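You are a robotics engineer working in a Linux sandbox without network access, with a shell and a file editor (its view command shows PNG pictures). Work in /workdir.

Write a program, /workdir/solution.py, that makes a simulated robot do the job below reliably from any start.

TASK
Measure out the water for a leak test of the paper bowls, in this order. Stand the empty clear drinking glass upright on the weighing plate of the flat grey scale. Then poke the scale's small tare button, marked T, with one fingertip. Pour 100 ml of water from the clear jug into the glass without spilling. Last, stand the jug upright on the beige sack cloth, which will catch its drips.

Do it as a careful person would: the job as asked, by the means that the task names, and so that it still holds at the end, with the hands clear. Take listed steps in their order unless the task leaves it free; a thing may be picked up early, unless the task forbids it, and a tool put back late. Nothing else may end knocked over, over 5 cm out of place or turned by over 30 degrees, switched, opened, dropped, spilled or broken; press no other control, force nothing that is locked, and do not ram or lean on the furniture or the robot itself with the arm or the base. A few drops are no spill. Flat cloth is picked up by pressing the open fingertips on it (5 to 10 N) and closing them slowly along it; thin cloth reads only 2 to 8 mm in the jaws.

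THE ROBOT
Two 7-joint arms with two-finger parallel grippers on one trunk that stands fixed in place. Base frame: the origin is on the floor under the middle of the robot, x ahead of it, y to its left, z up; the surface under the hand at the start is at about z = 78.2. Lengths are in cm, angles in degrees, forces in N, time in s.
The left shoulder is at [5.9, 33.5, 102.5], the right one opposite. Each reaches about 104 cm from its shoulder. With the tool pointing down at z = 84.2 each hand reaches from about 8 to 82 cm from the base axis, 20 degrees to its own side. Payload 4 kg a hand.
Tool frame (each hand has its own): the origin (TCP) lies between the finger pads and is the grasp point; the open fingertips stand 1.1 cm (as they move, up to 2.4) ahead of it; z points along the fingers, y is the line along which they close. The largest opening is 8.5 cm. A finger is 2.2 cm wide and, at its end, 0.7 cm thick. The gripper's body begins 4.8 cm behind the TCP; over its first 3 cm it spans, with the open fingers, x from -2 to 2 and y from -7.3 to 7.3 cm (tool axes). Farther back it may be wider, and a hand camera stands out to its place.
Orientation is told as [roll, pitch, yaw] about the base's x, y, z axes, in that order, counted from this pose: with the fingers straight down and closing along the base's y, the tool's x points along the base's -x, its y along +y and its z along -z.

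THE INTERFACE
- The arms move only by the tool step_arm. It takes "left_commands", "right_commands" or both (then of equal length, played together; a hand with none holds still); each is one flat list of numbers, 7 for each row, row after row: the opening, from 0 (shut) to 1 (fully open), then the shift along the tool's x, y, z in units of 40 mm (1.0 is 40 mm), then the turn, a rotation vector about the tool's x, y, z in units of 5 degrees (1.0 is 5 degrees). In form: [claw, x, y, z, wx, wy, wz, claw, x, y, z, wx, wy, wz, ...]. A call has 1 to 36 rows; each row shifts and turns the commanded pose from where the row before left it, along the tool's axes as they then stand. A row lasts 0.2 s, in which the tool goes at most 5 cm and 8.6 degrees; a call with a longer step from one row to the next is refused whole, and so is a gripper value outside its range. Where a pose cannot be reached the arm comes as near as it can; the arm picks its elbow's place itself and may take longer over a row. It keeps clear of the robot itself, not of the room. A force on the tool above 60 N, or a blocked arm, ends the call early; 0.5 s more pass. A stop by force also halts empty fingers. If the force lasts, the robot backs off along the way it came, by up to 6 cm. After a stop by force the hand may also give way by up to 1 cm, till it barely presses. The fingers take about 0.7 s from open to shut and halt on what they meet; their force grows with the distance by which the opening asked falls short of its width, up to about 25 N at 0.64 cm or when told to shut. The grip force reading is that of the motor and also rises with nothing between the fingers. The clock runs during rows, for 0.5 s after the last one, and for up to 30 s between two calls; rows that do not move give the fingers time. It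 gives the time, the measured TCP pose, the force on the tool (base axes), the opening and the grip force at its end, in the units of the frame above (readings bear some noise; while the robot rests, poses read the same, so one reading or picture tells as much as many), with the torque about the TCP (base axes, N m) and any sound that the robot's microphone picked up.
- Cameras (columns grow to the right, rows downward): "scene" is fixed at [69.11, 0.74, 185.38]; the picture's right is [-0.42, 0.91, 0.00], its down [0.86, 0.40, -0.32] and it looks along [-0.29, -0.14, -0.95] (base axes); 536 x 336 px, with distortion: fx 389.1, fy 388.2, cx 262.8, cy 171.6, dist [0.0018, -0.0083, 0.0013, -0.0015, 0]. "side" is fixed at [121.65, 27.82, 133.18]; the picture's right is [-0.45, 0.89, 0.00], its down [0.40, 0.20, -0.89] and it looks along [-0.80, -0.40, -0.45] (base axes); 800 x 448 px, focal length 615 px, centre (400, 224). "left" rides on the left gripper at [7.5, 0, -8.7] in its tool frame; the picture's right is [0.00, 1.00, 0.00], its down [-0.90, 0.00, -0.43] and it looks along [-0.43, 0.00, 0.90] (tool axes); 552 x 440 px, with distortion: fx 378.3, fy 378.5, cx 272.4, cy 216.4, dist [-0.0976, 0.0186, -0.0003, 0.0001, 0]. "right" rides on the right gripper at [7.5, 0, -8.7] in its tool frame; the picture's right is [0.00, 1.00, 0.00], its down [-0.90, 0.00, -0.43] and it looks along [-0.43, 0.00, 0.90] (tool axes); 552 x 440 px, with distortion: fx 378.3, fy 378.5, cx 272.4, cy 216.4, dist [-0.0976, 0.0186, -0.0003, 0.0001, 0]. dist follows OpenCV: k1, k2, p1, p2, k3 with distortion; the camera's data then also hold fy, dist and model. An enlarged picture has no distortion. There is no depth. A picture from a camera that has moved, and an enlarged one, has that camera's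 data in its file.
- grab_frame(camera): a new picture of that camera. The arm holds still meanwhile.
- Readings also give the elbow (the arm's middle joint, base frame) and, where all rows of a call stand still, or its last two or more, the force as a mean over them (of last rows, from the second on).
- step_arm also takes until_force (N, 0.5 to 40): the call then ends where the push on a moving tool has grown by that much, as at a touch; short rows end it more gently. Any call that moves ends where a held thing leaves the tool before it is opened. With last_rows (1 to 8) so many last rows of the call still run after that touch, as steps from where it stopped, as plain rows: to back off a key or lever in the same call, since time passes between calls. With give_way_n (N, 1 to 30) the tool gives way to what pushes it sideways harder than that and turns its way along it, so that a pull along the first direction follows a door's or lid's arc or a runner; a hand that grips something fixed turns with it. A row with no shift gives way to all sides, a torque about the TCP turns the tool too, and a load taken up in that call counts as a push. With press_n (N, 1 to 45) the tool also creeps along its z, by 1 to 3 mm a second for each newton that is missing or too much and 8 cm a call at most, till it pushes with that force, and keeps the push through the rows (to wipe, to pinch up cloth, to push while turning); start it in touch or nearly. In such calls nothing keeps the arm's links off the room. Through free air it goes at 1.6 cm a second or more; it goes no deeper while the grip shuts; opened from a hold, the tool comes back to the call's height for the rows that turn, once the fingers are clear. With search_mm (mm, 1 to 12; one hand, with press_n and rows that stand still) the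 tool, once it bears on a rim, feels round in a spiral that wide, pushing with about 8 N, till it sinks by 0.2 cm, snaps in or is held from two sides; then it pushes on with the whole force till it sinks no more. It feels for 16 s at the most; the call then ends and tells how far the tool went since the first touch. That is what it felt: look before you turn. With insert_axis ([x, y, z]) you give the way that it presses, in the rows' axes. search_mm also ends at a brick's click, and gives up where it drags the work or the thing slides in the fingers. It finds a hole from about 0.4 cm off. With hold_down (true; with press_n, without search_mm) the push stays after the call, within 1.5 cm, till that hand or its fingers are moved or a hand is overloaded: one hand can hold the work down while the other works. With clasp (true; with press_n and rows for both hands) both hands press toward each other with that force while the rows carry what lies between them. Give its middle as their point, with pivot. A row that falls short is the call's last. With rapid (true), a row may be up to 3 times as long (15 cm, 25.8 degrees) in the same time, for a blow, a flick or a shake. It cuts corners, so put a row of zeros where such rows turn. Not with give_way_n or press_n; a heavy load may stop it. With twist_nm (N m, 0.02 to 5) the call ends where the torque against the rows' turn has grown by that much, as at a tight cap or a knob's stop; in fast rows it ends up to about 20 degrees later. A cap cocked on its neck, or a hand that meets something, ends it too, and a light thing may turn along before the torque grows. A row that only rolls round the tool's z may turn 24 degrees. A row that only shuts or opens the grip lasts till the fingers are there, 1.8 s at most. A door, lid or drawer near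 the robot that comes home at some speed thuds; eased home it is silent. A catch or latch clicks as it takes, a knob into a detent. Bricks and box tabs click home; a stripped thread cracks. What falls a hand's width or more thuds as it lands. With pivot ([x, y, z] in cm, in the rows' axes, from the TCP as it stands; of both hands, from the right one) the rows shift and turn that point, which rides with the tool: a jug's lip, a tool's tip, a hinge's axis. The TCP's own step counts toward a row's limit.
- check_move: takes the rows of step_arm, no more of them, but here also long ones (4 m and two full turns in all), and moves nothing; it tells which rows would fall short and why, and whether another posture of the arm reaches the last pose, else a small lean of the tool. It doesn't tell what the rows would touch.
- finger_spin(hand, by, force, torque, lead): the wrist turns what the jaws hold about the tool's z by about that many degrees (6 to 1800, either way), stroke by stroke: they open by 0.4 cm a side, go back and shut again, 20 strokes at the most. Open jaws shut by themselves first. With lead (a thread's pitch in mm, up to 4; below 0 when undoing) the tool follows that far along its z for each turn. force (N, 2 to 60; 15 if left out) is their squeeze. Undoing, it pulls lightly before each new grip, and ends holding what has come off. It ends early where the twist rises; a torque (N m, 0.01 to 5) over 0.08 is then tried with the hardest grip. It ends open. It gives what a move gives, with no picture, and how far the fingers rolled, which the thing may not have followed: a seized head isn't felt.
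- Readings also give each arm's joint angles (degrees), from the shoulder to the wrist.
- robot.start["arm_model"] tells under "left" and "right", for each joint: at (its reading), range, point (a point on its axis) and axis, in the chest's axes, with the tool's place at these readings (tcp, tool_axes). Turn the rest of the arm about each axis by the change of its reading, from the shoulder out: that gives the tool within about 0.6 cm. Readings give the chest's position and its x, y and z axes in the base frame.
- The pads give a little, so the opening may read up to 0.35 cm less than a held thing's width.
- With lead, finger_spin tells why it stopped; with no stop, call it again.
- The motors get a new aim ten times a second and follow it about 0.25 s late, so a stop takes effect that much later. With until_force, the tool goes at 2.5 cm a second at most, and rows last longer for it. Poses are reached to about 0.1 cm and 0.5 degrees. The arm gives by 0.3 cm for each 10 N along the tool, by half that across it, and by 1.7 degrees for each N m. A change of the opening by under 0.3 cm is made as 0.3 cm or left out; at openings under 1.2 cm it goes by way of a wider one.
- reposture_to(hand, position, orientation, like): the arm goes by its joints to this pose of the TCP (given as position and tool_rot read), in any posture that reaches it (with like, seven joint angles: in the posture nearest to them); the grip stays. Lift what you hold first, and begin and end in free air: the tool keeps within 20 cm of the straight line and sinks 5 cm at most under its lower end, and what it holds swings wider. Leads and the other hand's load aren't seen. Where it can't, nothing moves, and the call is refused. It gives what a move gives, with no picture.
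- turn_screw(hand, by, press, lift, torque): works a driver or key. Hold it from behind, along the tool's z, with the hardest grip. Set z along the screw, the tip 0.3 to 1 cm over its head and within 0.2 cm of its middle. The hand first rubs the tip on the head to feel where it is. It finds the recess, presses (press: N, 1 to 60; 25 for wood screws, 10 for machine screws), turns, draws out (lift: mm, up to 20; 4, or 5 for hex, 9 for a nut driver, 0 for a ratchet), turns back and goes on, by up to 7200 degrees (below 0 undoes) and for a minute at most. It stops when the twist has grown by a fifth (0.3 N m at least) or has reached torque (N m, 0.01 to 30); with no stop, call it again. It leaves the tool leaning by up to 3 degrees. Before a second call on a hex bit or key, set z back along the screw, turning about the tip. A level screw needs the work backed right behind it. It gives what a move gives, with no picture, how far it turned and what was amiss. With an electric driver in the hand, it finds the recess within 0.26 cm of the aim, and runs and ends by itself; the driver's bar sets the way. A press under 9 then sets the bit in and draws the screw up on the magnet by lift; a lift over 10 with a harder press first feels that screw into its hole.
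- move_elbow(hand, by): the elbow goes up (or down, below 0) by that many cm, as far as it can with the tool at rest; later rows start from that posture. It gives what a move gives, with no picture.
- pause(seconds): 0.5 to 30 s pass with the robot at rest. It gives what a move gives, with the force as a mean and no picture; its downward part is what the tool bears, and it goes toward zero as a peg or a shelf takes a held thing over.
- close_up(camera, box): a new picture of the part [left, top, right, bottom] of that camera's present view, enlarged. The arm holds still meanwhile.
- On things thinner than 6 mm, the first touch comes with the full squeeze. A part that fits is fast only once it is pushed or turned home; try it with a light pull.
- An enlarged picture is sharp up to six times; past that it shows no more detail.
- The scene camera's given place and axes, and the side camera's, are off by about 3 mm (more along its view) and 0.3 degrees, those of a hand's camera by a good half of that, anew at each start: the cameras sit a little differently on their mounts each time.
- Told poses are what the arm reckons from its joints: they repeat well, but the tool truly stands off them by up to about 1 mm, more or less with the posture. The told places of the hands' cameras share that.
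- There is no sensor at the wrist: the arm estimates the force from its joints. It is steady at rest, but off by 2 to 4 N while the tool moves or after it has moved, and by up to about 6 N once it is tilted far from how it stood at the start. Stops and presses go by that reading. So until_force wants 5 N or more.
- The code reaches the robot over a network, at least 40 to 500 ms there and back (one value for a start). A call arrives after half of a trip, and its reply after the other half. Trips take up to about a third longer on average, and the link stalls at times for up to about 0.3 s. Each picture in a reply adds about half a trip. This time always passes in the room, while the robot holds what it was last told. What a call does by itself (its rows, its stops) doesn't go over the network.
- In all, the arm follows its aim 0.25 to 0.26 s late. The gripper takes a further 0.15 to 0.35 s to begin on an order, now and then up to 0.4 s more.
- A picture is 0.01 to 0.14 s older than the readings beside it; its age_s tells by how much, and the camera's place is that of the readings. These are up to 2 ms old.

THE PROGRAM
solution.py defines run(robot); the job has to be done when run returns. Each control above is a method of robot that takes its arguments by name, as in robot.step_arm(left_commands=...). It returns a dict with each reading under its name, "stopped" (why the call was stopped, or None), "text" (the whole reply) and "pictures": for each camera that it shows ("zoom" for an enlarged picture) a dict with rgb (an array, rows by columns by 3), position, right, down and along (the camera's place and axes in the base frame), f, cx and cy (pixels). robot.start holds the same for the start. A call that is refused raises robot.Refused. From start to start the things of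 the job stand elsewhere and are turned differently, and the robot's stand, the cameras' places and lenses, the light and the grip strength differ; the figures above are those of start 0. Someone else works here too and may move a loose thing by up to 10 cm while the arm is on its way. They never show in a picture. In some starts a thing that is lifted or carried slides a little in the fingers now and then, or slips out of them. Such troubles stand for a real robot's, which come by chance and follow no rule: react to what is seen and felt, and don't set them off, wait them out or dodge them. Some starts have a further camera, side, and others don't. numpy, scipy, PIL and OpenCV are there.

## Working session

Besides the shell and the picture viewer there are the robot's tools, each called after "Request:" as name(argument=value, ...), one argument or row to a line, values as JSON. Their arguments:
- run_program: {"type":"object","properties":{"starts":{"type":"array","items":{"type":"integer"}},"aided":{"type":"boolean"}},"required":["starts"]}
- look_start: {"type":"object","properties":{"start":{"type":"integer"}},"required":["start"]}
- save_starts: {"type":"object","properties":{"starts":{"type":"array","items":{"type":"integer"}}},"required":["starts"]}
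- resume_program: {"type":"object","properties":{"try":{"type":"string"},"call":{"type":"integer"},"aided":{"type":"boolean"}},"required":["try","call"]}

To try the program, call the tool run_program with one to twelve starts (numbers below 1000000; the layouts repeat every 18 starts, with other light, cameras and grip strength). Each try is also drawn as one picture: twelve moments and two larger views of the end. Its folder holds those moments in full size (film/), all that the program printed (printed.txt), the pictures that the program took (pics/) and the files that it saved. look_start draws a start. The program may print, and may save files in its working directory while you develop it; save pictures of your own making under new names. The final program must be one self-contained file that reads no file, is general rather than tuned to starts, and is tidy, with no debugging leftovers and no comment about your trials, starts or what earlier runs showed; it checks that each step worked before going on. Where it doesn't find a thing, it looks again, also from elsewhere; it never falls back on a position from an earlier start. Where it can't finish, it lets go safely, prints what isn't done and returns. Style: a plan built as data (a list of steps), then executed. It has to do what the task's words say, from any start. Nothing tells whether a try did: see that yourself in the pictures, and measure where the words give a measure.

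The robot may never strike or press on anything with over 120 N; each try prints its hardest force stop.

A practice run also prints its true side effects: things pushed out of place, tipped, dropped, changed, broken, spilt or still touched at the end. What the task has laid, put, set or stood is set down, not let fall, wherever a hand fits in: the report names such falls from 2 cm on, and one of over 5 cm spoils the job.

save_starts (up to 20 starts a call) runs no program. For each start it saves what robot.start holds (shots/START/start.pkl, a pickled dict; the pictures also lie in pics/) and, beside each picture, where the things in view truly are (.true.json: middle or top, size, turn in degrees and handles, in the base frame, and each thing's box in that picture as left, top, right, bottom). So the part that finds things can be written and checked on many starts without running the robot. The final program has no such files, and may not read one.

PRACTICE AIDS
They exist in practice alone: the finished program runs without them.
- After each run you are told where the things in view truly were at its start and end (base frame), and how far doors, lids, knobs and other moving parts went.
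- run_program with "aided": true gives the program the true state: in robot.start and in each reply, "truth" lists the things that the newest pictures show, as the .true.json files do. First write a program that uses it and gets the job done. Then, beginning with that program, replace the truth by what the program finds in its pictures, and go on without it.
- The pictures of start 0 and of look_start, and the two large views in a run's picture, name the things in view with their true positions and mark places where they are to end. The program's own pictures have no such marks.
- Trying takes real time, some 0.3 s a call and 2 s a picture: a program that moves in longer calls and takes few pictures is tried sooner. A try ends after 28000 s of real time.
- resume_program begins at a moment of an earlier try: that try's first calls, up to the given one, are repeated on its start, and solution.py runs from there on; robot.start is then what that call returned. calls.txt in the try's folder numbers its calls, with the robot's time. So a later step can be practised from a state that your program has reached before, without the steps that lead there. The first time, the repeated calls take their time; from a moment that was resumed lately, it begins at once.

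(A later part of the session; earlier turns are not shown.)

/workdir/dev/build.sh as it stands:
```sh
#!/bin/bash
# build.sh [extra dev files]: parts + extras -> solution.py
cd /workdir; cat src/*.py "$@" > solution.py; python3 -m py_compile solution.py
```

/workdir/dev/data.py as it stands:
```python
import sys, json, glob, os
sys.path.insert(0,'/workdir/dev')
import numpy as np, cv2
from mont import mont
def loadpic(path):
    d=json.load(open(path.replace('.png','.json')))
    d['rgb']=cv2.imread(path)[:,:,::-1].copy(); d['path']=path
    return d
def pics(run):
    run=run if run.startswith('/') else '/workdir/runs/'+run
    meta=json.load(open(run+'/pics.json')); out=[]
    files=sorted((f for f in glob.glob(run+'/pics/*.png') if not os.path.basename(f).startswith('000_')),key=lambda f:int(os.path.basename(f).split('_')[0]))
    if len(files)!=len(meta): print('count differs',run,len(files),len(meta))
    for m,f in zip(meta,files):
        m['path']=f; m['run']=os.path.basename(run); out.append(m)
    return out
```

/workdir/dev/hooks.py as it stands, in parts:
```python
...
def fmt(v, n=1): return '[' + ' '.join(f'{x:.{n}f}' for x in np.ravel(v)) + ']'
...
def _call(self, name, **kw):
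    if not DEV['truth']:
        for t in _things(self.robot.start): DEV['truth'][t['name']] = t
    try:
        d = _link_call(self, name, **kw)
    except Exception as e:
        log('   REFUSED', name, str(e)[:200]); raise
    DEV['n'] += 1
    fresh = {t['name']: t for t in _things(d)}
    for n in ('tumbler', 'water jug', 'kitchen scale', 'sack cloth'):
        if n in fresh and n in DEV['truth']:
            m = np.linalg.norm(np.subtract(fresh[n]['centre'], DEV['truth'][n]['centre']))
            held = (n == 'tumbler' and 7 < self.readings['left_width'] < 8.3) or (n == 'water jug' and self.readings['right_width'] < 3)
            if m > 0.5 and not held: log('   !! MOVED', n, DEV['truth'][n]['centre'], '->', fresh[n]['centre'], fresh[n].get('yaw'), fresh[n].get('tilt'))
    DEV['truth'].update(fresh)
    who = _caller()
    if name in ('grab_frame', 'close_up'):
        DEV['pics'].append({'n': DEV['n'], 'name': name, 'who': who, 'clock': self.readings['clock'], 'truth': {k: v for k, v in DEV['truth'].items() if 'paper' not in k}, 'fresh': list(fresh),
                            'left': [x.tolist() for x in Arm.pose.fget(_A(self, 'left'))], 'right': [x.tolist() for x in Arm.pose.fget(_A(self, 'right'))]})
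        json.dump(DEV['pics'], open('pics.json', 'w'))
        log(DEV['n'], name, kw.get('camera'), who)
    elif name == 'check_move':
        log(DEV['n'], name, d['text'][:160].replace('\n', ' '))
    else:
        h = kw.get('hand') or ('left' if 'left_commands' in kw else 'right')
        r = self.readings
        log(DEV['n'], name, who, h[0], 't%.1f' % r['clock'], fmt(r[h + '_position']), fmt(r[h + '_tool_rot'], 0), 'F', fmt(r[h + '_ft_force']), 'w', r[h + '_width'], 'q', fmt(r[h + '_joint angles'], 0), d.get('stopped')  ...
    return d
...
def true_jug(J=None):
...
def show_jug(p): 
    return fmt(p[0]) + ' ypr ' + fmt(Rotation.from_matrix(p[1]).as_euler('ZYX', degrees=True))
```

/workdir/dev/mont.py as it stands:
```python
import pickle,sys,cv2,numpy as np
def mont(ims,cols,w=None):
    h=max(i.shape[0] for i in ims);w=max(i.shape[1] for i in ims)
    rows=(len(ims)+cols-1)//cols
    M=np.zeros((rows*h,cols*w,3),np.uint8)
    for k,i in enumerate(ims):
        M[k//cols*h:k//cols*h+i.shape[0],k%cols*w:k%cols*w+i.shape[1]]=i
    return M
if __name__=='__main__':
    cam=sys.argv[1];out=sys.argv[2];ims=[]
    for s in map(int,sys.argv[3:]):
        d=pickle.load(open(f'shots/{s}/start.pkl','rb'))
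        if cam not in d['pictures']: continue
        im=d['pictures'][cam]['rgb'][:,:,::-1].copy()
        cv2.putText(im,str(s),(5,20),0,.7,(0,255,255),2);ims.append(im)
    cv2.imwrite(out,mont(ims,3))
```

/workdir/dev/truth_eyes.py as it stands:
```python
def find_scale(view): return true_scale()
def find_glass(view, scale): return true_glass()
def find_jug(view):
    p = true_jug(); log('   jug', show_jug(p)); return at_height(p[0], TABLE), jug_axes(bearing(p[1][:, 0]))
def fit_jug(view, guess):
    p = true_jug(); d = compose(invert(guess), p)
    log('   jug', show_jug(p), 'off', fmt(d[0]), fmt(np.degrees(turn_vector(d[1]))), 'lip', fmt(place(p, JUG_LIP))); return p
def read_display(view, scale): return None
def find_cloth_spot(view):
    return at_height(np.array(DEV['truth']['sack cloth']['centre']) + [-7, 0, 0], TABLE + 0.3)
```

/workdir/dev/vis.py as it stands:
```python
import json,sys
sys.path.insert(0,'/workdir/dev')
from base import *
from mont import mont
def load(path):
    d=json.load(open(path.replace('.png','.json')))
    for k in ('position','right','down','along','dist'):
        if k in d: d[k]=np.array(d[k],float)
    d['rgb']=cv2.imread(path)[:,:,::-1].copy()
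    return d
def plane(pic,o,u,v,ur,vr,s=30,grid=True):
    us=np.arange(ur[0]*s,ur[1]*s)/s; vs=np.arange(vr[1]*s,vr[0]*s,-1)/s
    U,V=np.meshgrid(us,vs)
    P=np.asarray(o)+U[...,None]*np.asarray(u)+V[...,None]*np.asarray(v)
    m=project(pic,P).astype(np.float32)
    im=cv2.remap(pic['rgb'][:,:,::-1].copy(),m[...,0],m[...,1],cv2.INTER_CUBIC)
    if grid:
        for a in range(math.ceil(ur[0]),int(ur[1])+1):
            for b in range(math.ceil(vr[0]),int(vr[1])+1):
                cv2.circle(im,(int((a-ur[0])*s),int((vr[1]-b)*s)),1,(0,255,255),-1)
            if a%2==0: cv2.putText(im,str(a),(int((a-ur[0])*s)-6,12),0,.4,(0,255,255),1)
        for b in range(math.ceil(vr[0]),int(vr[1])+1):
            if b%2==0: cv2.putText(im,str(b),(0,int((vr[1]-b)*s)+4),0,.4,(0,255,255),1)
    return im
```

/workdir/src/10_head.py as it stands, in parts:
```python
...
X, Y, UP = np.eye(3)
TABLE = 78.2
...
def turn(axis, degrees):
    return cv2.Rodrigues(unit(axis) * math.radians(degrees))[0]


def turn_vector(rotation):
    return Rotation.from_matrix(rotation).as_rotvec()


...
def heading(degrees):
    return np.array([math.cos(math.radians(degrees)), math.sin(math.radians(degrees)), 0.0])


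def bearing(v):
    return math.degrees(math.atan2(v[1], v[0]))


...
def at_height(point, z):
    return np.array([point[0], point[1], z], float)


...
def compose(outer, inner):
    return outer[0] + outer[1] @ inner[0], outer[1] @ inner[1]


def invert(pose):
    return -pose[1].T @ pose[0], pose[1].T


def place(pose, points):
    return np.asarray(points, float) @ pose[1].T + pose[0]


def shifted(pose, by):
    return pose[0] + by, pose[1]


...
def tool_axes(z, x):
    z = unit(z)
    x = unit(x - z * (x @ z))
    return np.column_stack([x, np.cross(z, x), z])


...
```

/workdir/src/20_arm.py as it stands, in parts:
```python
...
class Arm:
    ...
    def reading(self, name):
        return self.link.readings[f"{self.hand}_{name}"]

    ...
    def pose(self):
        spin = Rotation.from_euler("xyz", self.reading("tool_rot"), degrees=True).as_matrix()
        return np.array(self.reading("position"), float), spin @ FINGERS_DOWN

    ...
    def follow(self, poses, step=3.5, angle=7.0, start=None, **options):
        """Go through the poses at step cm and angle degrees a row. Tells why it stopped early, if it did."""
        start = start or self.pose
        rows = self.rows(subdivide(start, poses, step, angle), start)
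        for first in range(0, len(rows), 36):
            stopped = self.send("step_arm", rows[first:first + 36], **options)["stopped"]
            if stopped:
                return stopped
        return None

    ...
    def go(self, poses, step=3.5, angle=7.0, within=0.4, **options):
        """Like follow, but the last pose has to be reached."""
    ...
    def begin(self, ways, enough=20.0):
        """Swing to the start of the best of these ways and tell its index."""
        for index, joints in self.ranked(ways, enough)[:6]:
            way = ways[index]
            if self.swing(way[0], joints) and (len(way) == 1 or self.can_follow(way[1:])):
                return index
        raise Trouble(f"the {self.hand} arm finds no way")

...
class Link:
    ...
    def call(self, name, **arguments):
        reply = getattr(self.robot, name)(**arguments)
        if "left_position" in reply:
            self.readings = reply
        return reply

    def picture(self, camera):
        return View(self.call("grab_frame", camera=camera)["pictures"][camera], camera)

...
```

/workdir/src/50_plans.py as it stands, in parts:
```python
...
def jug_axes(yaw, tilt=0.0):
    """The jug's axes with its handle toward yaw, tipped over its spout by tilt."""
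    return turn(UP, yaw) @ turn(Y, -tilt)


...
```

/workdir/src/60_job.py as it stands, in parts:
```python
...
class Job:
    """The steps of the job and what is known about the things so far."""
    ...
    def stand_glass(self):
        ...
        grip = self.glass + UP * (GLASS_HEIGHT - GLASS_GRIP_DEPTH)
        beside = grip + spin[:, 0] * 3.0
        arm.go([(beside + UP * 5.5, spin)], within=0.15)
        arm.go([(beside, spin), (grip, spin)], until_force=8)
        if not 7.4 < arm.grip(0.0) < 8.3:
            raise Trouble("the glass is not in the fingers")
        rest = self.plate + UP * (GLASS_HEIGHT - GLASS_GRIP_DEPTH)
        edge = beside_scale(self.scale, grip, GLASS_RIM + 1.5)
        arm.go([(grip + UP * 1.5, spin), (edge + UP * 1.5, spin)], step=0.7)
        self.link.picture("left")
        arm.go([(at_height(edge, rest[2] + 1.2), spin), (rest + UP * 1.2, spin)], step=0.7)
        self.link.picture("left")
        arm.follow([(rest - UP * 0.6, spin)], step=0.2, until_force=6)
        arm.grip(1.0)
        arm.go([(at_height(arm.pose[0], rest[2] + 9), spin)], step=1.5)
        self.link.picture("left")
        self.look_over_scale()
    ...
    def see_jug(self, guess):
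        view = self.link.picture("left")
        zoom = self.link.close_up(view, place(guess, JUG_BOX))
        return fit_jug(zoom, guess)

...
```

View /workdir/dev/a.png

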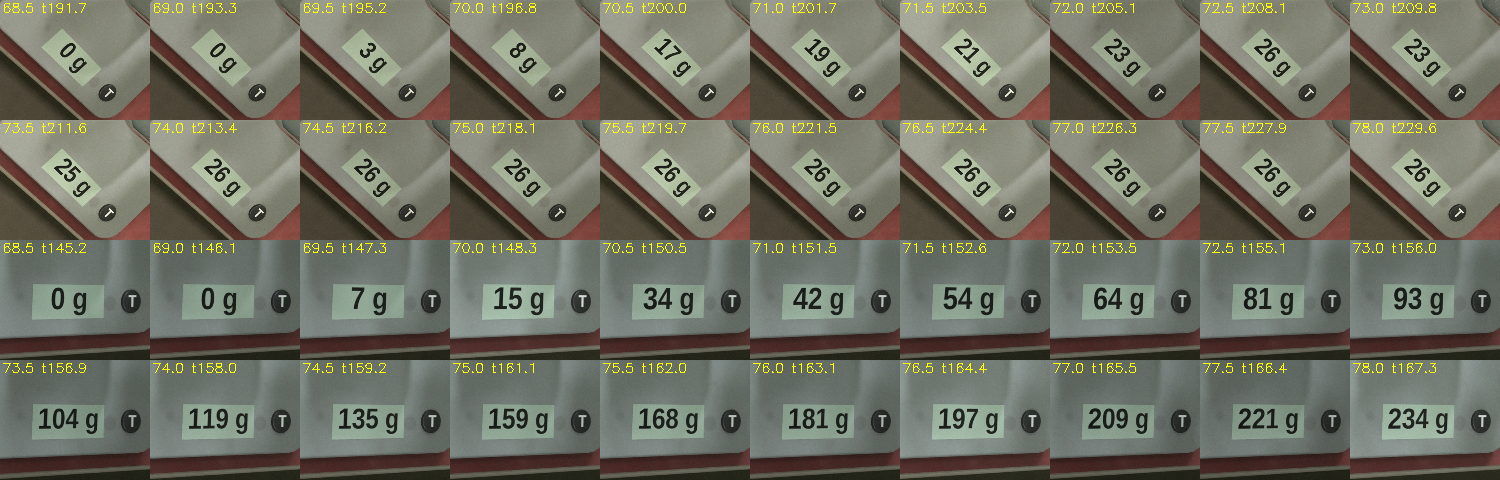

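```bash
cd /workdir; for r in 014_start3 014_start16; do grep "step_arm.*_fill" runs/$r/log.txt | cut -c1-170 | sed 's/carry_out>pour>//; s/step_arm //' | awk 'NR%3==1'; done; grep -n "12[0-9] \|13[0-9] " runs/014_start3/calls.txt | head -20
```

```text
75 _fill r t166.0 [52.2 -9.3 102.9] [-59 -36 89] F [-3.0 -2.3 -15.2] w 1.56 q [91 23 70 140 -170 34 21]  
87 _fill r t176.7 [51.2 -8.7 103.8] [-65 -32 93] F [-1.9 -3.0 -15.5] w 1.52 q [102 38 87 142 -159 40 3]  
97 _fill r t185.1 [50.6 -8.4 104.2] [-68 -31 94] F [-2.3 -3.0 -14.3] w 1.56 q [103 37 85 143 -167 41 11]  
105 _fill r t191.7 [50.2 -8.2 104.4] [-70 -30 95] F [-2.0 -3.3 -15.0] w 1.56 q [104 37 84 144 -171 41 14]  
111 _fill r t196.8 [50.0 -8.1 104.6] [-70 -29 95] F [-3.3 -3.6 -15.1] w 1.56 q [104 37 82 144 -175 41 19]  
119 _fill r t203.5 [50.0 -8.0 104.6] [-71 -29 95] F [-3.5 -3.5 -14.6] w 1.56 q [105 37 82 144 -176 41 19]  
127 _fill r t209.8 [50.0 -8.0 104.6] [-71 -29 95] F [-3.5 -3.3 -14.6] w 1.56 q [105 37 82 144 -176 41 19]  
135 _fill r t216.2 [50.0 -8.0 104.6] [-71 -29 95] F [-3.5 -3.5 -14.7] w 1.56 q [105 37 82 144 -176 41 19]  
141 _fill r t221.5 [50.0 -8.0 104.6] [-71 -29 95] F [-3.6 -3.5 -14.7] w 1.56 q [105 37 82 144 -176 41 19]  
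149 _fill r t227.9 [50.0 -8.0 104.6] [-71 -29 95] F [-3.5 -3.6 -14.6] w 1.56 q [105 37 82 144 -176 41 19]  
74 _fill r t131.1 [62.2 0.8 103.0] [-59 -35 89] F [-0.4 -0.5 -13.8] w 1.52 q [39 26 -1 114 -42 -31 -101]  
86 _fill r t136.9 [61.1 1.4 103.9] [-65 -32 92] F [0.6 -1.5 -12.8] w 1.52 q [44 27 0 116 -44 -38 -98]  
96 _fill r t141.4 [60.6 1.8 104.4] [-68 -30 94] F [2.0 -1.0 -14.4] w 1.52 q [46 27 1 117 -44 -42 -97]  
104 _fill r t145.2 [60.2 1.9 104.6] [-70 -30 95] F [1.1 -1.5 -14.6] w 1.52 q [47 28 1 118 -45 -44 -96]  
110 _fill r t148.3 [59.9 2.1 104.7] [-71 -29 95] F [0.8 -1.2 -14.2] w 1.52 q [48 28 1 118 -45 -46 -96]  
118 _fill r t152.6 [59.6 2.2 105.0] [-72 -28 96] F [0.7 -2.1 -14.0] w 1.52 q [49 28 1 118 -46 -48 -95]  
126 _fill r t156.0 [59.4 2.4 105.3] [-74 -27 97] F [-0.1 -1.7 -12.2] w 1.52 q [50 29 1 119 -46 -50 -94]  
134 _fill r t159.2 [59.1 2.5 105.5] [-75 -26 97] F [0.0 -2.7 -13.0] w 1.52 q [51 29 1 119 -46 -52 -94]  
140 _fill r t163.1 [58.7 2.7 105.7] [-77 -25 98] F [0.7 -2.8 -12.7] w 1.52 q [52 29 1 120 -46 -54 -94]  
148 _fill r t166.4 [58.4 2.9 106.0] [-78 -24 98] F [1.8 -2.8 -12.2] w 1.52 q [52 30 2 120 -47 -56 -93]  
120:120 203.9 s close_up
121:121 205.1 s step_arm
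122:122 205.5 s close_up
123:123 206.1 s grab_frame
124:124 206.7 s close_up
125:125 208.1 s step_arm
126:126 208.6 s close_up
127:127 209.8 s step_arm
128:128 210.2 s close_up
129:129 211.6 s step_arm
130:130 211.9 s close_up
131:131 213.4 s step_arm
132:132 213.8 s close_up
133:133 214.3 s grab_frame
134:134 214.9 s close_up
135:135 216.2 s step_arm
136:136 216.6 s close_up
137:137 218.1 s step_arm
138:138 218.4 s close_up
139:139 219.7 s step_arm
```

```bash
cd /workdir; grep -n "10[6-9]\.\|11[0-9]\." runs/013_start6/calls.txt; sed -i "s/'w', r\[h + '_width'\], 'q'/'w', r[h + '_width'], 'g', r[h + '_finger_force'], 'q'/" dev/hooks.py
cat > dev/e5.py <<'E'
def run(robot):
    job = Job(robot); arm = job.right; arm.opening = 0.0
    job.link.picture('left')
    jug0 = true_jug(); hold = compose(invert(jug0), arm.pose)
    def rel(tag):
        job.link.picture('left')
        p = true_jug(); d = compose(invert(compose(arm.pose, invert(hold))), p)
        print(tag, 't%.1f' % job.link.readings['clock'], 'jug', fmt(p[0]), 'rot', fmt(np.degrees(turn_vector(d[1]))), 'tcp', fmt(place(invert(p), arm.pose[0])), 'w', arm.width, 'g', arm.reading('finger_force'), 'Fz', arm.reading('ft_force')[2])
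    rel('shut')
    p0 = arm.pose
    arm.follow([shifted(p0, UP * 2.5)], step=0.5); rel('up')
    for k in range(2):
        job.link.call('pause', seconds=4); rel('pause')
    arm.follow([shifted(p0, UP * 4.5)], step=0.5); rel('up')
    for k in [1,2,3,4,3,2,1,0,1,2,3,4]:
        s = arm.follow([shifted(p0, np.array([3.0 * k, 2.0 * k, 4.5]))], step=1.5); rel(k)
        if s: print(s); break
E
dev/build.sh dev/hooks.py dev/truth_eyes.py dev/e5.py
```

```text
52:52 106.4 s step_arm
53:53 108.5 s step_arm
54:54 110.5 s step_arm
55:55 110.8 s grab_frame
56:56 111.1 s close_up
57:57 118.5 s step_arm
58:58 118.7 s grab_frame
59:59 119.0 s close_up
```

Request:
resume_program(
  try="013_start6",
  call=53,
  aided=true,
)

```text
start 6: the program ran to its end; ended at 131 s after 18 calls; force stops 0; side effects: jug tipped; spilled 399 ml or g; jug was dropped, not set down; something was spilt; picture: runs/015_start6/film.png
truly, at the start (base frame, cm): tumbler middle [46.4, 24.0, 82.8], turned 112.0 degrees; kitchen scale pan top [43.3, 5.0, 80.0], turned -90.0 degrees; kitchen scale tare button middle [32.9, -0.5, 80.1], slid to -0.0 (shut 0.0, open 0.2); water jug middle [39.4, -30.1, 88.7], turned -47.0 degrees; sack cloth middle [80.7, -20.9, 79.0], its own corners [[69.3, 10.0, 78.3], [54.2, -34.8, 78.5], [91.3, -52.5, 79.4], [107.5, -4.9, 78.8]], 94% lying open; kitchen scale middle [41.5, 5.0, 79.1], turned -90.0 degrees
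truly, at the end (base frame, cm): tumbler middle [43.2, 4.9, 84.6], turned 111.0 degrees; kitchen scale pan top [43.3, 5.0, 80.0], turned -90.0 degrees; kitchen scale tare button middle [32.9, -0.5, 80.1], slid to -0.0 (shut 0.0, open 0.2); water jug middle [62.0, -25.2, 82.9], turned -62.0 degrees; sack cloth middle [80.9, -20.7, 78.8], its own corners [[69.9, 10.4, 78.3], [53.6, -35.0, 78.4], [90.9, -52.5, 79.0], [108.3, -5.2, 79.1]], 95% lying open; mobile phone middle [76.7, -57.8, 78.6], turned -114.0 degrees; kitchen scale middle [41.5, 5.0, 79.1], turned -90.0 degrees
truly, parts that move: kitchen scale tare button slides from 0 (shut) to 2 (open) mm: -0 at the start, -0 to 2 on the way, -0 at the end
shut t108.5 jug [38.2 -28.3 78.2] rot [0.0 0.0 0.0] tcp [10.0 -1.1 13.4] w 1.63 g 25.9 Fz -1.9
up t111.0 jug [38.4 -29.5 80.2] rot [-1.6 -3.8 1.6] tcp [10.0 -1.2 13.4] w 1.88 g 25.6 Fz -16.3
pause t116.1 jug [38.3 -29.6 80.2] rot [-2.3 -3.8 1.4] tcp [9.9 -1.2 13.5] w 1.88 g 25.6 Fz -15.2
pause t121.2 jug [38.4 -29.6 80.1] rot [-1.6 -4.3 1.6] tcp [10.0 -1.2 13.5] w 1.88 g 25.9 Fz -15.1
up t123.8 jug [38.6 -29.3 81.9] rot [-2.5 -4.2 0.8] tcp [9.9 -1.2 13.5] w 1.92 g 26.2 Fz -15.3
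1 t125.6 jug [42.3 -27.6 81.4] rot [-2.3 -7.5 -1.3] tcp [10.2 -1.3 13.6] w 2.03 g 26.2 Fz -14.6
2 t127.2 jug [46.4 -27.5 80.4] rot [-18.4 -16.2 -20.4] tcp [10.7 -1.7 13.0] w 2.36 g 24.8 Fz -13.9
3 t128.9 jug [46.8 -27.1 81.3] rot [-33.7 -16.8 -22.5] tcp [11.0 -2.2 12.5] w 1.88 g 25.6 Fz -4.8
4 t130.7 jug [54.0 -18.2 82.8] rot [-0.5 79.2 0.3] tcp [-11.1 -5.3 11.2] w 0.0 g 20.8 Fz -0.9
stopped in row 3 (right hand): the held thing left the tool; the commanded pose is now the measured one
```

```bash
cd /workdir/dev; cat > t.py <<'E'
from vis import *
from data import pics
d='/workdir/runs/003_start1/pics/'
c=np.array([41.4,-17.9,78.2]); h=heading(-164); c=c-2.2*h
a=plane(load(d+'001_zoom.png'),c,h,UP,(2,13),(3,23),45)
L=[m for m in pics('013_start6') if m['name']=='grab_frame' and 'take_jug' in m['who'] and 'right' in m['path']]
b=cv2.imread(L[-1]['path']); e=cv2.imread('/workdir/runs/013_start6/film/11_126s.png')
print(e.shape)
R=np.vstack([b,cv2.imread([m for m in pics('013_start6') if m['name']=='close_up'][2]['path'])])
H=max(x.shape[0] for x in (a,R))
cv2.imwrite('/workdir/dev/a.png',np.hstack([np.pad(x,((0,H-x.shape[0]),(0,0),(0,0))) for x in (a,R)]))
E
python3 t.py
```

```text
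(400, 640, 3)
```

View /workdir/dev/a.png

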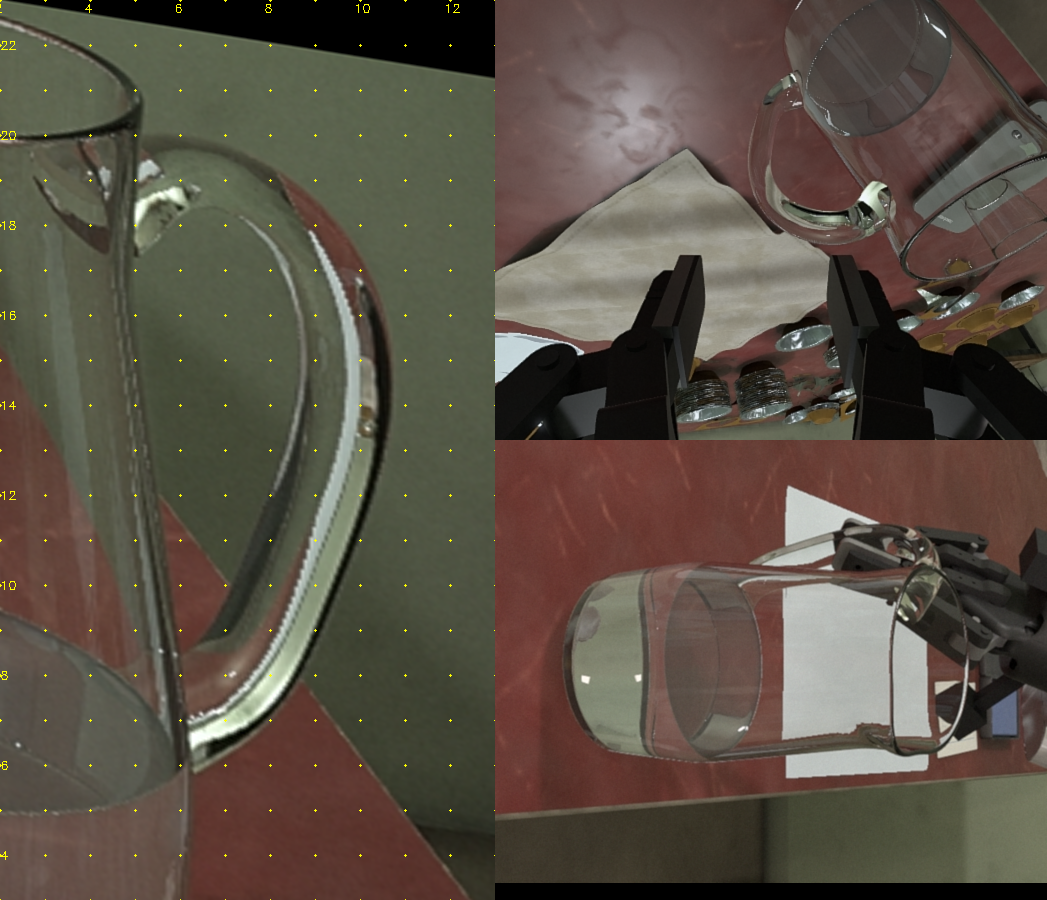

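```bash
cd /workdir; cat > dev/e5.py <<'E'
def stress(job, hold0, tilt_too=True):
    arm = job.right
    job.link.picture('right')
    jug0 = true_jug(); hold = compose(invert(jug0), arm.pose)
    def rel(tag):
        p = true_jug(); d = compose(invert(compose(arm.pose, invert(hold))), p)
        print(tag, 't%.1f' % job.link.readings['clock'], 'z %.1f' % p[0][2], 'rot', fmt(np.degrees(turn_vector(d[1])), 0), 'tcp', fmt(place(invert(p), arm.pose[0])), 'w', arm.width, 'g', arm.reading('finger_force'), 'Fz', arm.reading('ft_force')[2])
        return np.degrees(np.linalg.norm(turn_vector(d[1])))
    rel('shut')
    p0 = arm.pose
    arm.follow([shifted(p0, UP * 1.0)], step=0.3); rel('up')
    arm.follow([shifted(p0, UP * 3)], step=0.5); rel('up'); job.link.picture('right'); job.see_jug(true_jug())
    for k in [1,2,3,4,3,2,3,4]:
        s = arm.follow([shifted(p0, np.array([3.0 * k, 2.0 * k, 3.0]))], step=1.5)
        if rel(k) > 35 or s: print(s); return
    base = compose(arm.pose, invert(hold)); mid = place(base, [0, 0, 10])
    for t in (20, 40, 60, 40, 20, 0):
        R = base[1] @ turn(Y, -t)
        s = arm.follow([compose((mid + UP * min(t, 20) / 10 - R @ [0, 0, 10], R), hold)], step=1.5, angle=3)
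        if rel('tilt %d' % t) > 35 or s: print(s); return
        if t == 60: job.link.picture('right'); job.see_jug(true_jug())

def run(robot):
    job = Job(robot); arm = job.right
    job.link.picture('right')
    jug = true_jug()
    R = turn(UP, 15) @ tool_axes(Y, X)
    grip = (np.array([7.0, 0.0, 14.5]), R)
    way = [compose(jug, shifted(grip, o)) for o in (-R[:, 2] * 8 + UP * 16, -R[:, 2] * 7, np.zeros(3))]
    arm.grip(0.15)
    arm.begin([way])
    arm.go(way[1:2], within=0.15); job.link.picture('right')
    print(arm.follow(way[2:], until_force=8), fmt(place(invert(true_jug()), arm.pose[0])), show_jug(true_jug())); job.link.picture('right')
    arm.grip(1.0)
    stress(job, grip)
E
dev/build.sh dev/hooks.py dev/truth_eyes.py dev/e5.py
```

```text
(no output)
```

Request:
resume_program(
  try="013_start6",
  call=42,
  aided=true,
)

```text
start 6: the program ran to its end; ended at 137 s after 32 calls; force stops 0; side effects: jug is still touched; picture: runs/016_start6/film.png
truly, at the start (base frame, cm): tumbler middle [46.4, 24.0, 82.8], turned 112.0 degrees; kitchen scale pan top [43.3, 5.0, 80.0], turned -90.0 degrees; kitchen scale tare button middle [32.9, -0.5, 80.1], slid to -0.0 (shut 0.0, open 0.2); water jug middle [39.4, -30.1, 88.7], turned -47.0 degrees; sack cloth middle [80.7, -20.9, 79.0], its own corners [[69.3, 10.0, 78.3], [54.2, -34.8, 78.5], [91.3, -52.5, 79.4], [107.5, -4.9, 78.8]], 94% lying open; kitchen scale middle [41.5, 5.0, 79.1], turned -90.0 degrees
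truly, at the end (base frame, cm): tumbler middle [43.2, 4.9, 84.6], turned 111.0 degrees; kitchen scale pan top [43.3, 5.0, 80.0], turned -90.0 degrees; kitchen scale tare button middle [32.9, -0.5, 80.1], slid to -0.0 (shut 0.0, open 0.2); water jug middle [50.6, -23.8, 93.0], turned -35.0 degrees; sack cloth middle [80.7, -20.9, 79.0], its own corners [[69.3, 10.0, 78.3], [54.2, -34.8, 78.5], [91.3, -52.5, 79.4], [107.5, -4.9, 78.8]], 94% lying open; kitchen scale middle [41.5, 5.0, 79.1], turned -90.0 degrees; mobile phone middle [76.7, -57.8, 78.6], turned -114.0 degrees
truly, parts that move: kitchen scale tare button slides from 0 (shut) to 2 (open) mm: -0 at the start, -0 to 2 on the way, -0 at the end
None [6.9 -0.0 14.5] [37.9 -28.5 78.2] ypr [-46.5 0.0 -0.1]
shut t107.2 z 79.5 rot [0 -0 -0] tcp [6.6 0.9 12.8] w 8.21 g 0.0 Fz -17.6
up t109.1 z 80.5 rot [0 0 -0] tcp [6.6 0.9 12.7] w 8.21 g 0.0 Fz -18.3
up t110.8 z 82.4 rot [-1 -1 0] tcp [6.7 0.9 12.8] w 8.21 g 0.2 Fz -18.1
1 t113.2 z 82.4 rot [-1 -1 -0] tcp [6.6 0.9 12.8] w 8.21 g 0.1 Fz -17.4
2 t114.5 z 82.5 rot [-3 -0 -0] tcp [6.6 0.9 12.8] w 8.25 g 0.0 Fz -16.8
3 t115.9 z 82.4 rot [-1 -1 -0] tcp [6.6 0.9 12.8] w 8.25 g 0.1 Fz -17.3
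4 t117.2 z 82.4 rot [-1 -1 -0] tcp [6.7 0.9 12.8] w 8.25 g 0.1 Fz -18.1
3 t118.5 z 82.6 rot [-0 -0 -0] tcp [6.7 0.9 12.8] w 8.25 g 0.2 Fz -16.9
2 t119.9 z 82.4 rot [-1 -1 -0] tcp [6.6 0.9 12.8] w 8.25 g 0.0 Fz -16.0
3 t121.2 z 82.4 rot [-2 -1 -0] tcp [6.6 0.9 12.8] w 8.25 g 0.0 Fz -18.4
4 t122.5 z 82.5 rot [-2 -1 -0] tcp [6.7 0.9 12.7] w 8.25 g 0.1 Fz -15.0
tilt 20 t124.7 z 85.2 rot [-1 -0 -0] tcp [6.6 1.0 12.8] w 8.25 g 0.1 Fz -18.4
tilt 40 t126.8 z 87.2 rot [-3 -0 -0] tcp [6.6 0.9 12.8] w 8.25 g 0.2 Fz -17.8
tilt 60 t129.2 z 89.8 rot [-2 -1 -1] tcp [6.6 1.0 12.8] w 8.28 g 0.1 Fz -18.3
tilt 40 t132.2 z 87.2 rot [-2 -0 -0] tcp [6.5 0.9 12.8] w 8.28 g 0.0 Fz -18.2
tilt 20 t134.4 z 85.3 rot [-1 -0 -0] tcp [6.5 1.0 12.8] w 8.28 g 0.1 Fz -17.2
tilt 0 t136.5 z 82.5 rot [-3 -0 -1] tcp [6.6 0.9 12.7] w 8.32 g 0.0 Fz -17.4
```

```bash
cd /workdir/dev; cat ../runs/016_start6/log.txt | grep -v grab | cut -c1-200 | head -12; python3 - <<'E'
from data import *
L=pics('016_start6')
ims=[cv2.imread(m['path']) for m in L if 'left' not in m['path']][1:]
print([m['path'][-14:] for m in L])
cv2.imwrite('a.png',mont([cv2.resize(i,(460,367)) for i in ims],3))
E
```

```text
2 step_arm _run_module_as_main>_run_code>grip r t92.7 [37.0 -28.0 127.9] [-0 26 -180] F [-0.7 -0.4 -0.3] w 1.31 g 0.0 q [14 -14 -1 81 6 89 -13]  
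3 reposture_to _run_code>begin>swing r t97.6 [38.6 -40.4 108.7] [-90 -0 149] F [-2.6 -1.7 -3.3] w 1.31 g 0.0 q [-71 35 -10 119 -59 99 65]  
4 check_move every row is in reach
5 step_arm _run_module_as_main>_run_code>go r t99.7 [39.1 -39.5 92.7] [-90 0 148] F [-1.7 -1.8 -3.6] w 1.31 g 0.1 q [-69 60 -8 119 -56 85 86]  
7 step_arm _run_module_as_main>_run_code r t103.5 [42.6 -33.5 92.7] [-90 -0 149] F [-2.5 -2.9 -1.2] w 1.31 g 0.1 q [-62 60 -12 125 -66 78 89]  
   !! MOVED water jug [39.4, -30.1, 88.7] -> [38.6, -31.9, 90.1] -34.0 3
9 step_arm _run_module_as_main>_run_code>grip r t107.2 [42.7 -33.6 92.5] [-90 1 148] F [-1.7 -2.1 -17.6] w 8.21 g 0.0 q [-62 61 -13 125 -66 78 91]  
   !! MOVED water jug [38.6, -31.9, 90.1] -> [38.6, -31.9, 91.1] -34.0 3
11 step_arm _run_module_as_main>_run_code>stress r t109.1 [42.7 -33.6 93.5] [-90 1 148] F [-1.9 -0.3 -18.3] w 8.21 g 0.0 q [-63 59 -13 125 -66 78 90]  
   !! MOVED water jug [38.6, -31.9, 91.1] -> [38.7, -31.9, 93.0] -34.0 3
12 step_arm _run_module_as_main>_run_code>stress r t110.8 [42.8 -33.6 95.5] [-90 1 148] F [-0.8 -1.4 -18.1] w 8.21 g 0.2 q [-63 56 -13 126 -66 80 88]  
15 close_up left _run_code>stress>see_jug
['/057_right.png', '/063_right.png', '/066_right.png', '/068_right.png', '/072_right.png', 's/073_left.png', 's/074_zoom.png', '/089_right.png', 's/090_left.png', 's/091_zoom.png']
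```

View /workdir/dev/a.png

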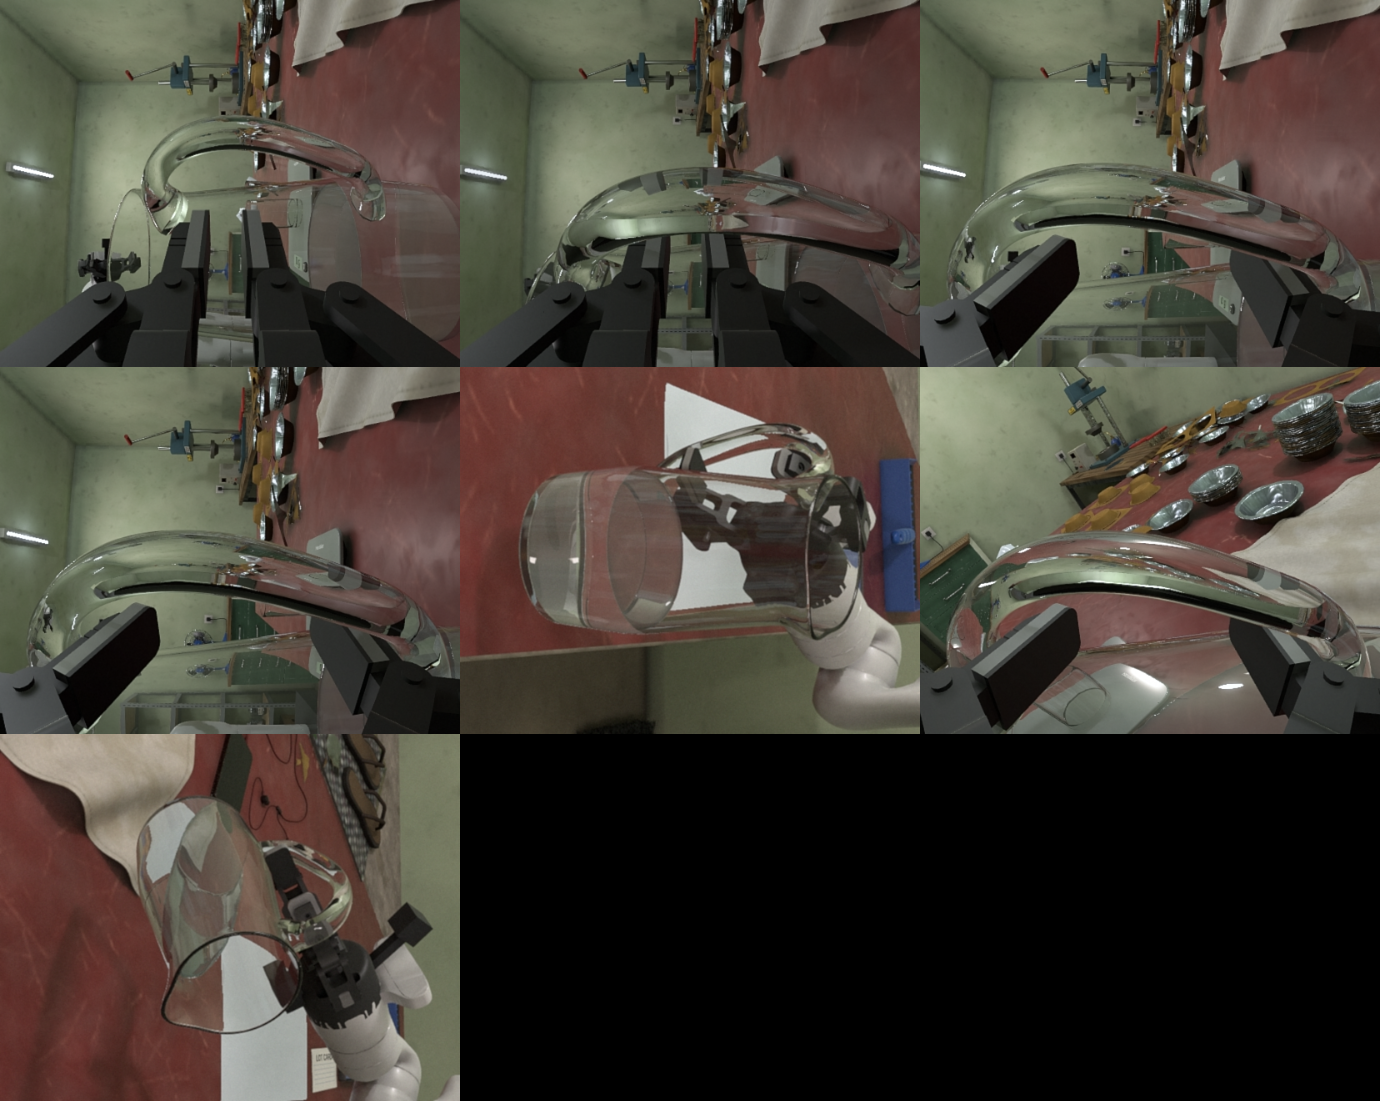

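```bash
cd /workdir; python3 - <<'E'
s=open('dev/e5.py').read()
a=s.index("def run(robot):")
open('dev/stress.py','w').write(s[:a])
E
cat > dev/e6.py <<'E'
def run(robot):
    job = Job(robot); arm = job.right
    job.link.picture('right')
    for kind in ('wide', 'wide15', 'inner'):
        jug = true_jug(); jug = (at_height(jug[0], TABLE), jug_axes(bearing(jug[1][:, 0])))
        R = tool_axes(-UP, Y)
        if kind == 'wide': grip = (np.array([7.7, 0.0, 16.8]), R); o0, o1 = 1.0, 0.0
        if kind == 'wide15': grip = (np.array([7.7, 0.0, 16.4]), turn(Y, 10) @ R); o0, o1 = 1.0, 0.0
        if kind == 'inner': grip = (np.array([0.0, 0.0, 18.5]), tool_axes(-UP, X)); o0, o1 = 0.2, 1.0
        way = [compose(jug, shifted(grip, UP * o)) for o in (16, 8, 0)]
        arm.grip(o0)
        arm.begin([way])
        arm.go(way[1:2], within=0.15); job.link.picture('right')
        print(kind, arm.follow(way[2:], until_force=8), fmt(place(invert(true_jug()), arm.pose[0])), show_jug(true_jug()))
        arm.grip(o1); job.link.picture('right')
        jug0 = true_jug(); hold = compose(invert(jug0), arm.pose)
        def rel(tag):
            p = true_jug(); d = compose(invert(compose(arm.pose, invert(hold))), p)
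            print(' ', tag, 'z %.1f' % p[0][2], 'rot', fmt(np.degrees(turn_vector(d[1])), 0), 'tcp', fmt(place(invert(p), arm.pose[0])), 'w', arm.width, 'g', arm.reading('finger_force'), 'Fz', arm.reading('ft_force')[2])
        rel('shut')
        up = shifted(jug0, UP * 1.2)
        arm.follow([compose(up, hold)], step=0.3); rel('up'); job.see_jug(true_jug())
        for k in (1, 2, 0, 2, 0):
            s = arm.follow([compose((up[0] + [3.0 * k, -1.0 * k, 0], turn(UP, 30 * k) @ up[1]), hold)], step=1.0, angle=5); rel(k)
            if s: print(s); break
        arm.follow([compose(jug0, hold)], step=0.3); rel('down')
        arm.grip(o0); rel('open')
        arm.follow([shifted(arm.pose, UP * 14)], step=1.5); print(show_jug(true_jug()))
E
dev/build.sh dev/hooks.py dev/truth_eyes.py dev/e6.py
```

```text
(no output)
```

Request:
resume_program(
  try="013_start6",
  call=42,
  aided=true,
)

```text
start 6: the program ran to its end; ended at 200 s after 58 calls; force stops 0; side effects: jug tipped; spilled 531 ml or g; something was spilt; picture: runs/017_start6/film.png
truly, at the start (base frame, cm): tumbler middle [46.4, 24.0, 82.8], turned 112.0 degrees; kitchen scale pan top [43.3, 5.0, 80.0], turned -90.0 degrees; kitchen scale tare button middle [32.9, -0.5, 80.1], slid to -0.0 (shut 0.0, open 0.2); water jug middle [39.4, -30.1, 88.7], turned -47.0 degrees; sack cloth middle [80.7, -20.9, 79.0], its own corners [[69.3, 10.0, 78.3], [54.2, -34.8, 78.5], [91.3, -52.5, 79.4], [107.5, -4.9, 78.8]], 94% lying open; kitchen scale middle [41.5, 5.0, 79.1], turned -90.0 degrees
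truly, at the end (base frame, cm): tumbler middle [43.2, 4.9, 84.6], turned 111.0 degrees; kitchen scale pan top [43.3, 5.0, 80.0], turned -90.0 degrees; kitchen scale tare button middle [32.9, -0.5, 80.1], slid to -0.0 (shut 0.0, open 0.2); water jug middle [38.3, -35.5, 82.9], turned 17.0 degrees; sack cloth middle [80.7, -20.9, 78.9], its own corners [[69.3, 10.0, 78.3], [53.7, -35.0, 78.3], [91.3, -52.5, 78.7], [107.5, -4.9, 78.8]], 94% lying open; kitchen scale middle [41.5, 5.0, 79.1], turned -90.0 degrees
truly, parts that move: kitchen scale tare button slides from 0 (shut) to 2 (open) mm: -0 at the start, -0 to -0 on the way, -0 at the end
wide None [7.8 0.0 16.8] [37.9 -28.5 78.2] ypr [-46.5 0.0 -0.1]
  shut z 78.4 rot [-0 -0 0] tcp [7.3 -0.0 17.3] w 6.59 g 23.3 Fz 7.1
  up z 78.6 rot [-0 0 1] tcp [7.2 -0.0 17.5] w 6.44 g 23.2 Fz -14.9
  1 z 80.0 rot [0 1 0] tcp [7.2 -0.1 17.5] w 6.4 g 23.0 Fz -14.4
  2 z 78.9 rot [1 6 -8] tcp [6.4 0.6 19.1] w 5.47 g 24.9 Fz 4.0
  0 z 78.6 rot [1 3 -6] tcp [6.5 0.6 19.3] w 5.4 g 22.6 Fz 18.9
  2 z 79.9 rot [-5 15 -10] tcp [6.1 1.1 18.7] w 5.36 g 25.6 Fz 2.4
  0 z 79.0 rot [2 8 -10] tcp [6.2 1.2 19.0] w 5.28 g 25.9 Fz 8.0
  down z 79.0 rot [3 8 -9] tcp [6.2 1.2 19.0] w 5.28 g 26.0 Fz 32.4
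  open z 78.4 rot [2 -1 -10] tcp [7.7 0.2 16.9] w 8.51 g 0.1 Fz 1.6
[38.2 -27.3 78.2] ypr [-56.1 0.0 -0.0]
wide15 stopped in row 3 (right hand): the force on the tool changed by as much as was asked; the commanded pose now lies on the row's line, as far along as the tool got [7.7 0.0 16.7] [38.2 -27.3 78.2] ypr [-56.1 0.0 -0.0]
  shut z 78.4 rot [0 0 0] tcp [7.4 0.0 17.2] w 7.39 g 24.8 Fz 8.1
  up z 78.3 rot [-0 -1 0] tcp [7.4 0.1 17.4] w 7.35 g 24.0 Fz -12.7
  1 z 79.4 rot [1 -3 -1] tcp [7.4 0.1 17.4] w 7.35 g 24.2 Fz -11.5
  2 z 79.0 rot [1 -3 -1] tcp [7.4 0.1 17.4] w 7.35 g 24.3 Fz -14.2
  0 z 78.2 rot [1 -0 -4] tcp [7.3 0.4 18.6] w 6.59 g 24.8 Fz -8.8
  2 z 79.8 rot [-5 18 -3] tcp [6.1 0.3 19.8] w 4.85 g 25.5 Fz -3.0
  0 z 79.5 rot [1 14 -4] tcp [6.2 0.3 20.0] w 4.92 g 26.3 Fz 5.2
  down z 79.6 rot [0 17 -4] tcp [6.2 0.4 19.9] w 4.85 g 25.1 Fz 34.7
  open z 81.1 rot [7 32 -1] tcp [4.9 1.8 19.7] w 8.51 g 0.1 Fz 0.3
[33.5 -26.0 84.5] ypr [17.5 24.7 94.0]
inner None [-5.2 11.0 -0.7] [33.5 -26.0 84.5] ypr [17.5 24.7 94.0]
  shut z 84.5 rot [0 0 -0] tcp [-5.2 11.1 -0.7] w 8.51 g 0.1 Fz 1.3
  up z 84.5 rot [0 0 -0] tcp [-5.7 12.1 -0.9] w 8.51 g 0.0 Fz -0.5
  1 z 84.5 rot [12 -27 2] tcp [-3.3 13.3 1.0] w 8.51 g 0.2 Fz 0.0
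  2 z 84.5 rot [25 -54 4] tcp [-0.9 14.6 2.7] w 8.51 g 0.0 Fz 1.1
  0 z 84.5 rot [0 0 0] tcp [-5.7 12.1 -0.8] w 8.51 g 0.0 Fz 1.2
  2 z 84.5 rot [25 -54 4] tcp [-1.0 14.6 2.8] w 8.51 g 0.0 Fz 1.1
  0 z 84.5 rot [-0 0 -0] tcp [-5.6 12.2 -0.8] w 8.51 g 0.0 Fz 0.8
  down z 84.5 rot [-0 -0 -0] tcp [-5.2 11.0 -0.7] w 8.51 g 0.0 Fz 0.6
  open z 84.5 rot [0 0 0] tcp [-5.2 11.1 -0.7] w 1.63 g 0.2 Fz -0.3
[33.5 -26.0 84.5] ypr [17.5 24.7 94.0]
```

```bash
cd /workdir; python3 - <<'E'
s=open('dev/e6.py').read()
s=s.replace("('wide', 'wide15', 'inner')","('inner', 'inner2', 'rim')")
s=s.replace("        if kind == 'inner': grip = (np.array([0.0, 0.0, 18.5]), tool_axes(-UP, X)); o0, o1 = 0.2, 1.0","""        if kind == 'inner': grip = (np.array([0.0, 0.0, 19.6]), tool_axes(-UP, X)); o0, o1 = 0.2, 1.0
        if kind == 'inner2': grip = (np.array([0.0, 0.0, 18.0]), tool_axes(-UP, X)); o0, o1 = 0.2, 1.0
        if kind == 'rim': grip = (np.array([0.0, -4.7, 17.3]), tool_axes(-UP, X)); o0, o1 = 0.45, 0.0""")
s=s.replace("UP * 1.2","UP * 1.5").replace("(1, 2, 0, 2, 0)","(1, 2, 0, 2)").replace("arm.follow([compose(jug0, hold)], step=0.3)","arm.follow([shifted(arm.pose, -UP * 1.5)], step=0.3)")
open('dev/e6.py','w').write(s)
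E
dev/build.sh dev/hooks.py dev/truth_eyes.py dev/e6.py
```

```text
(no output)
```

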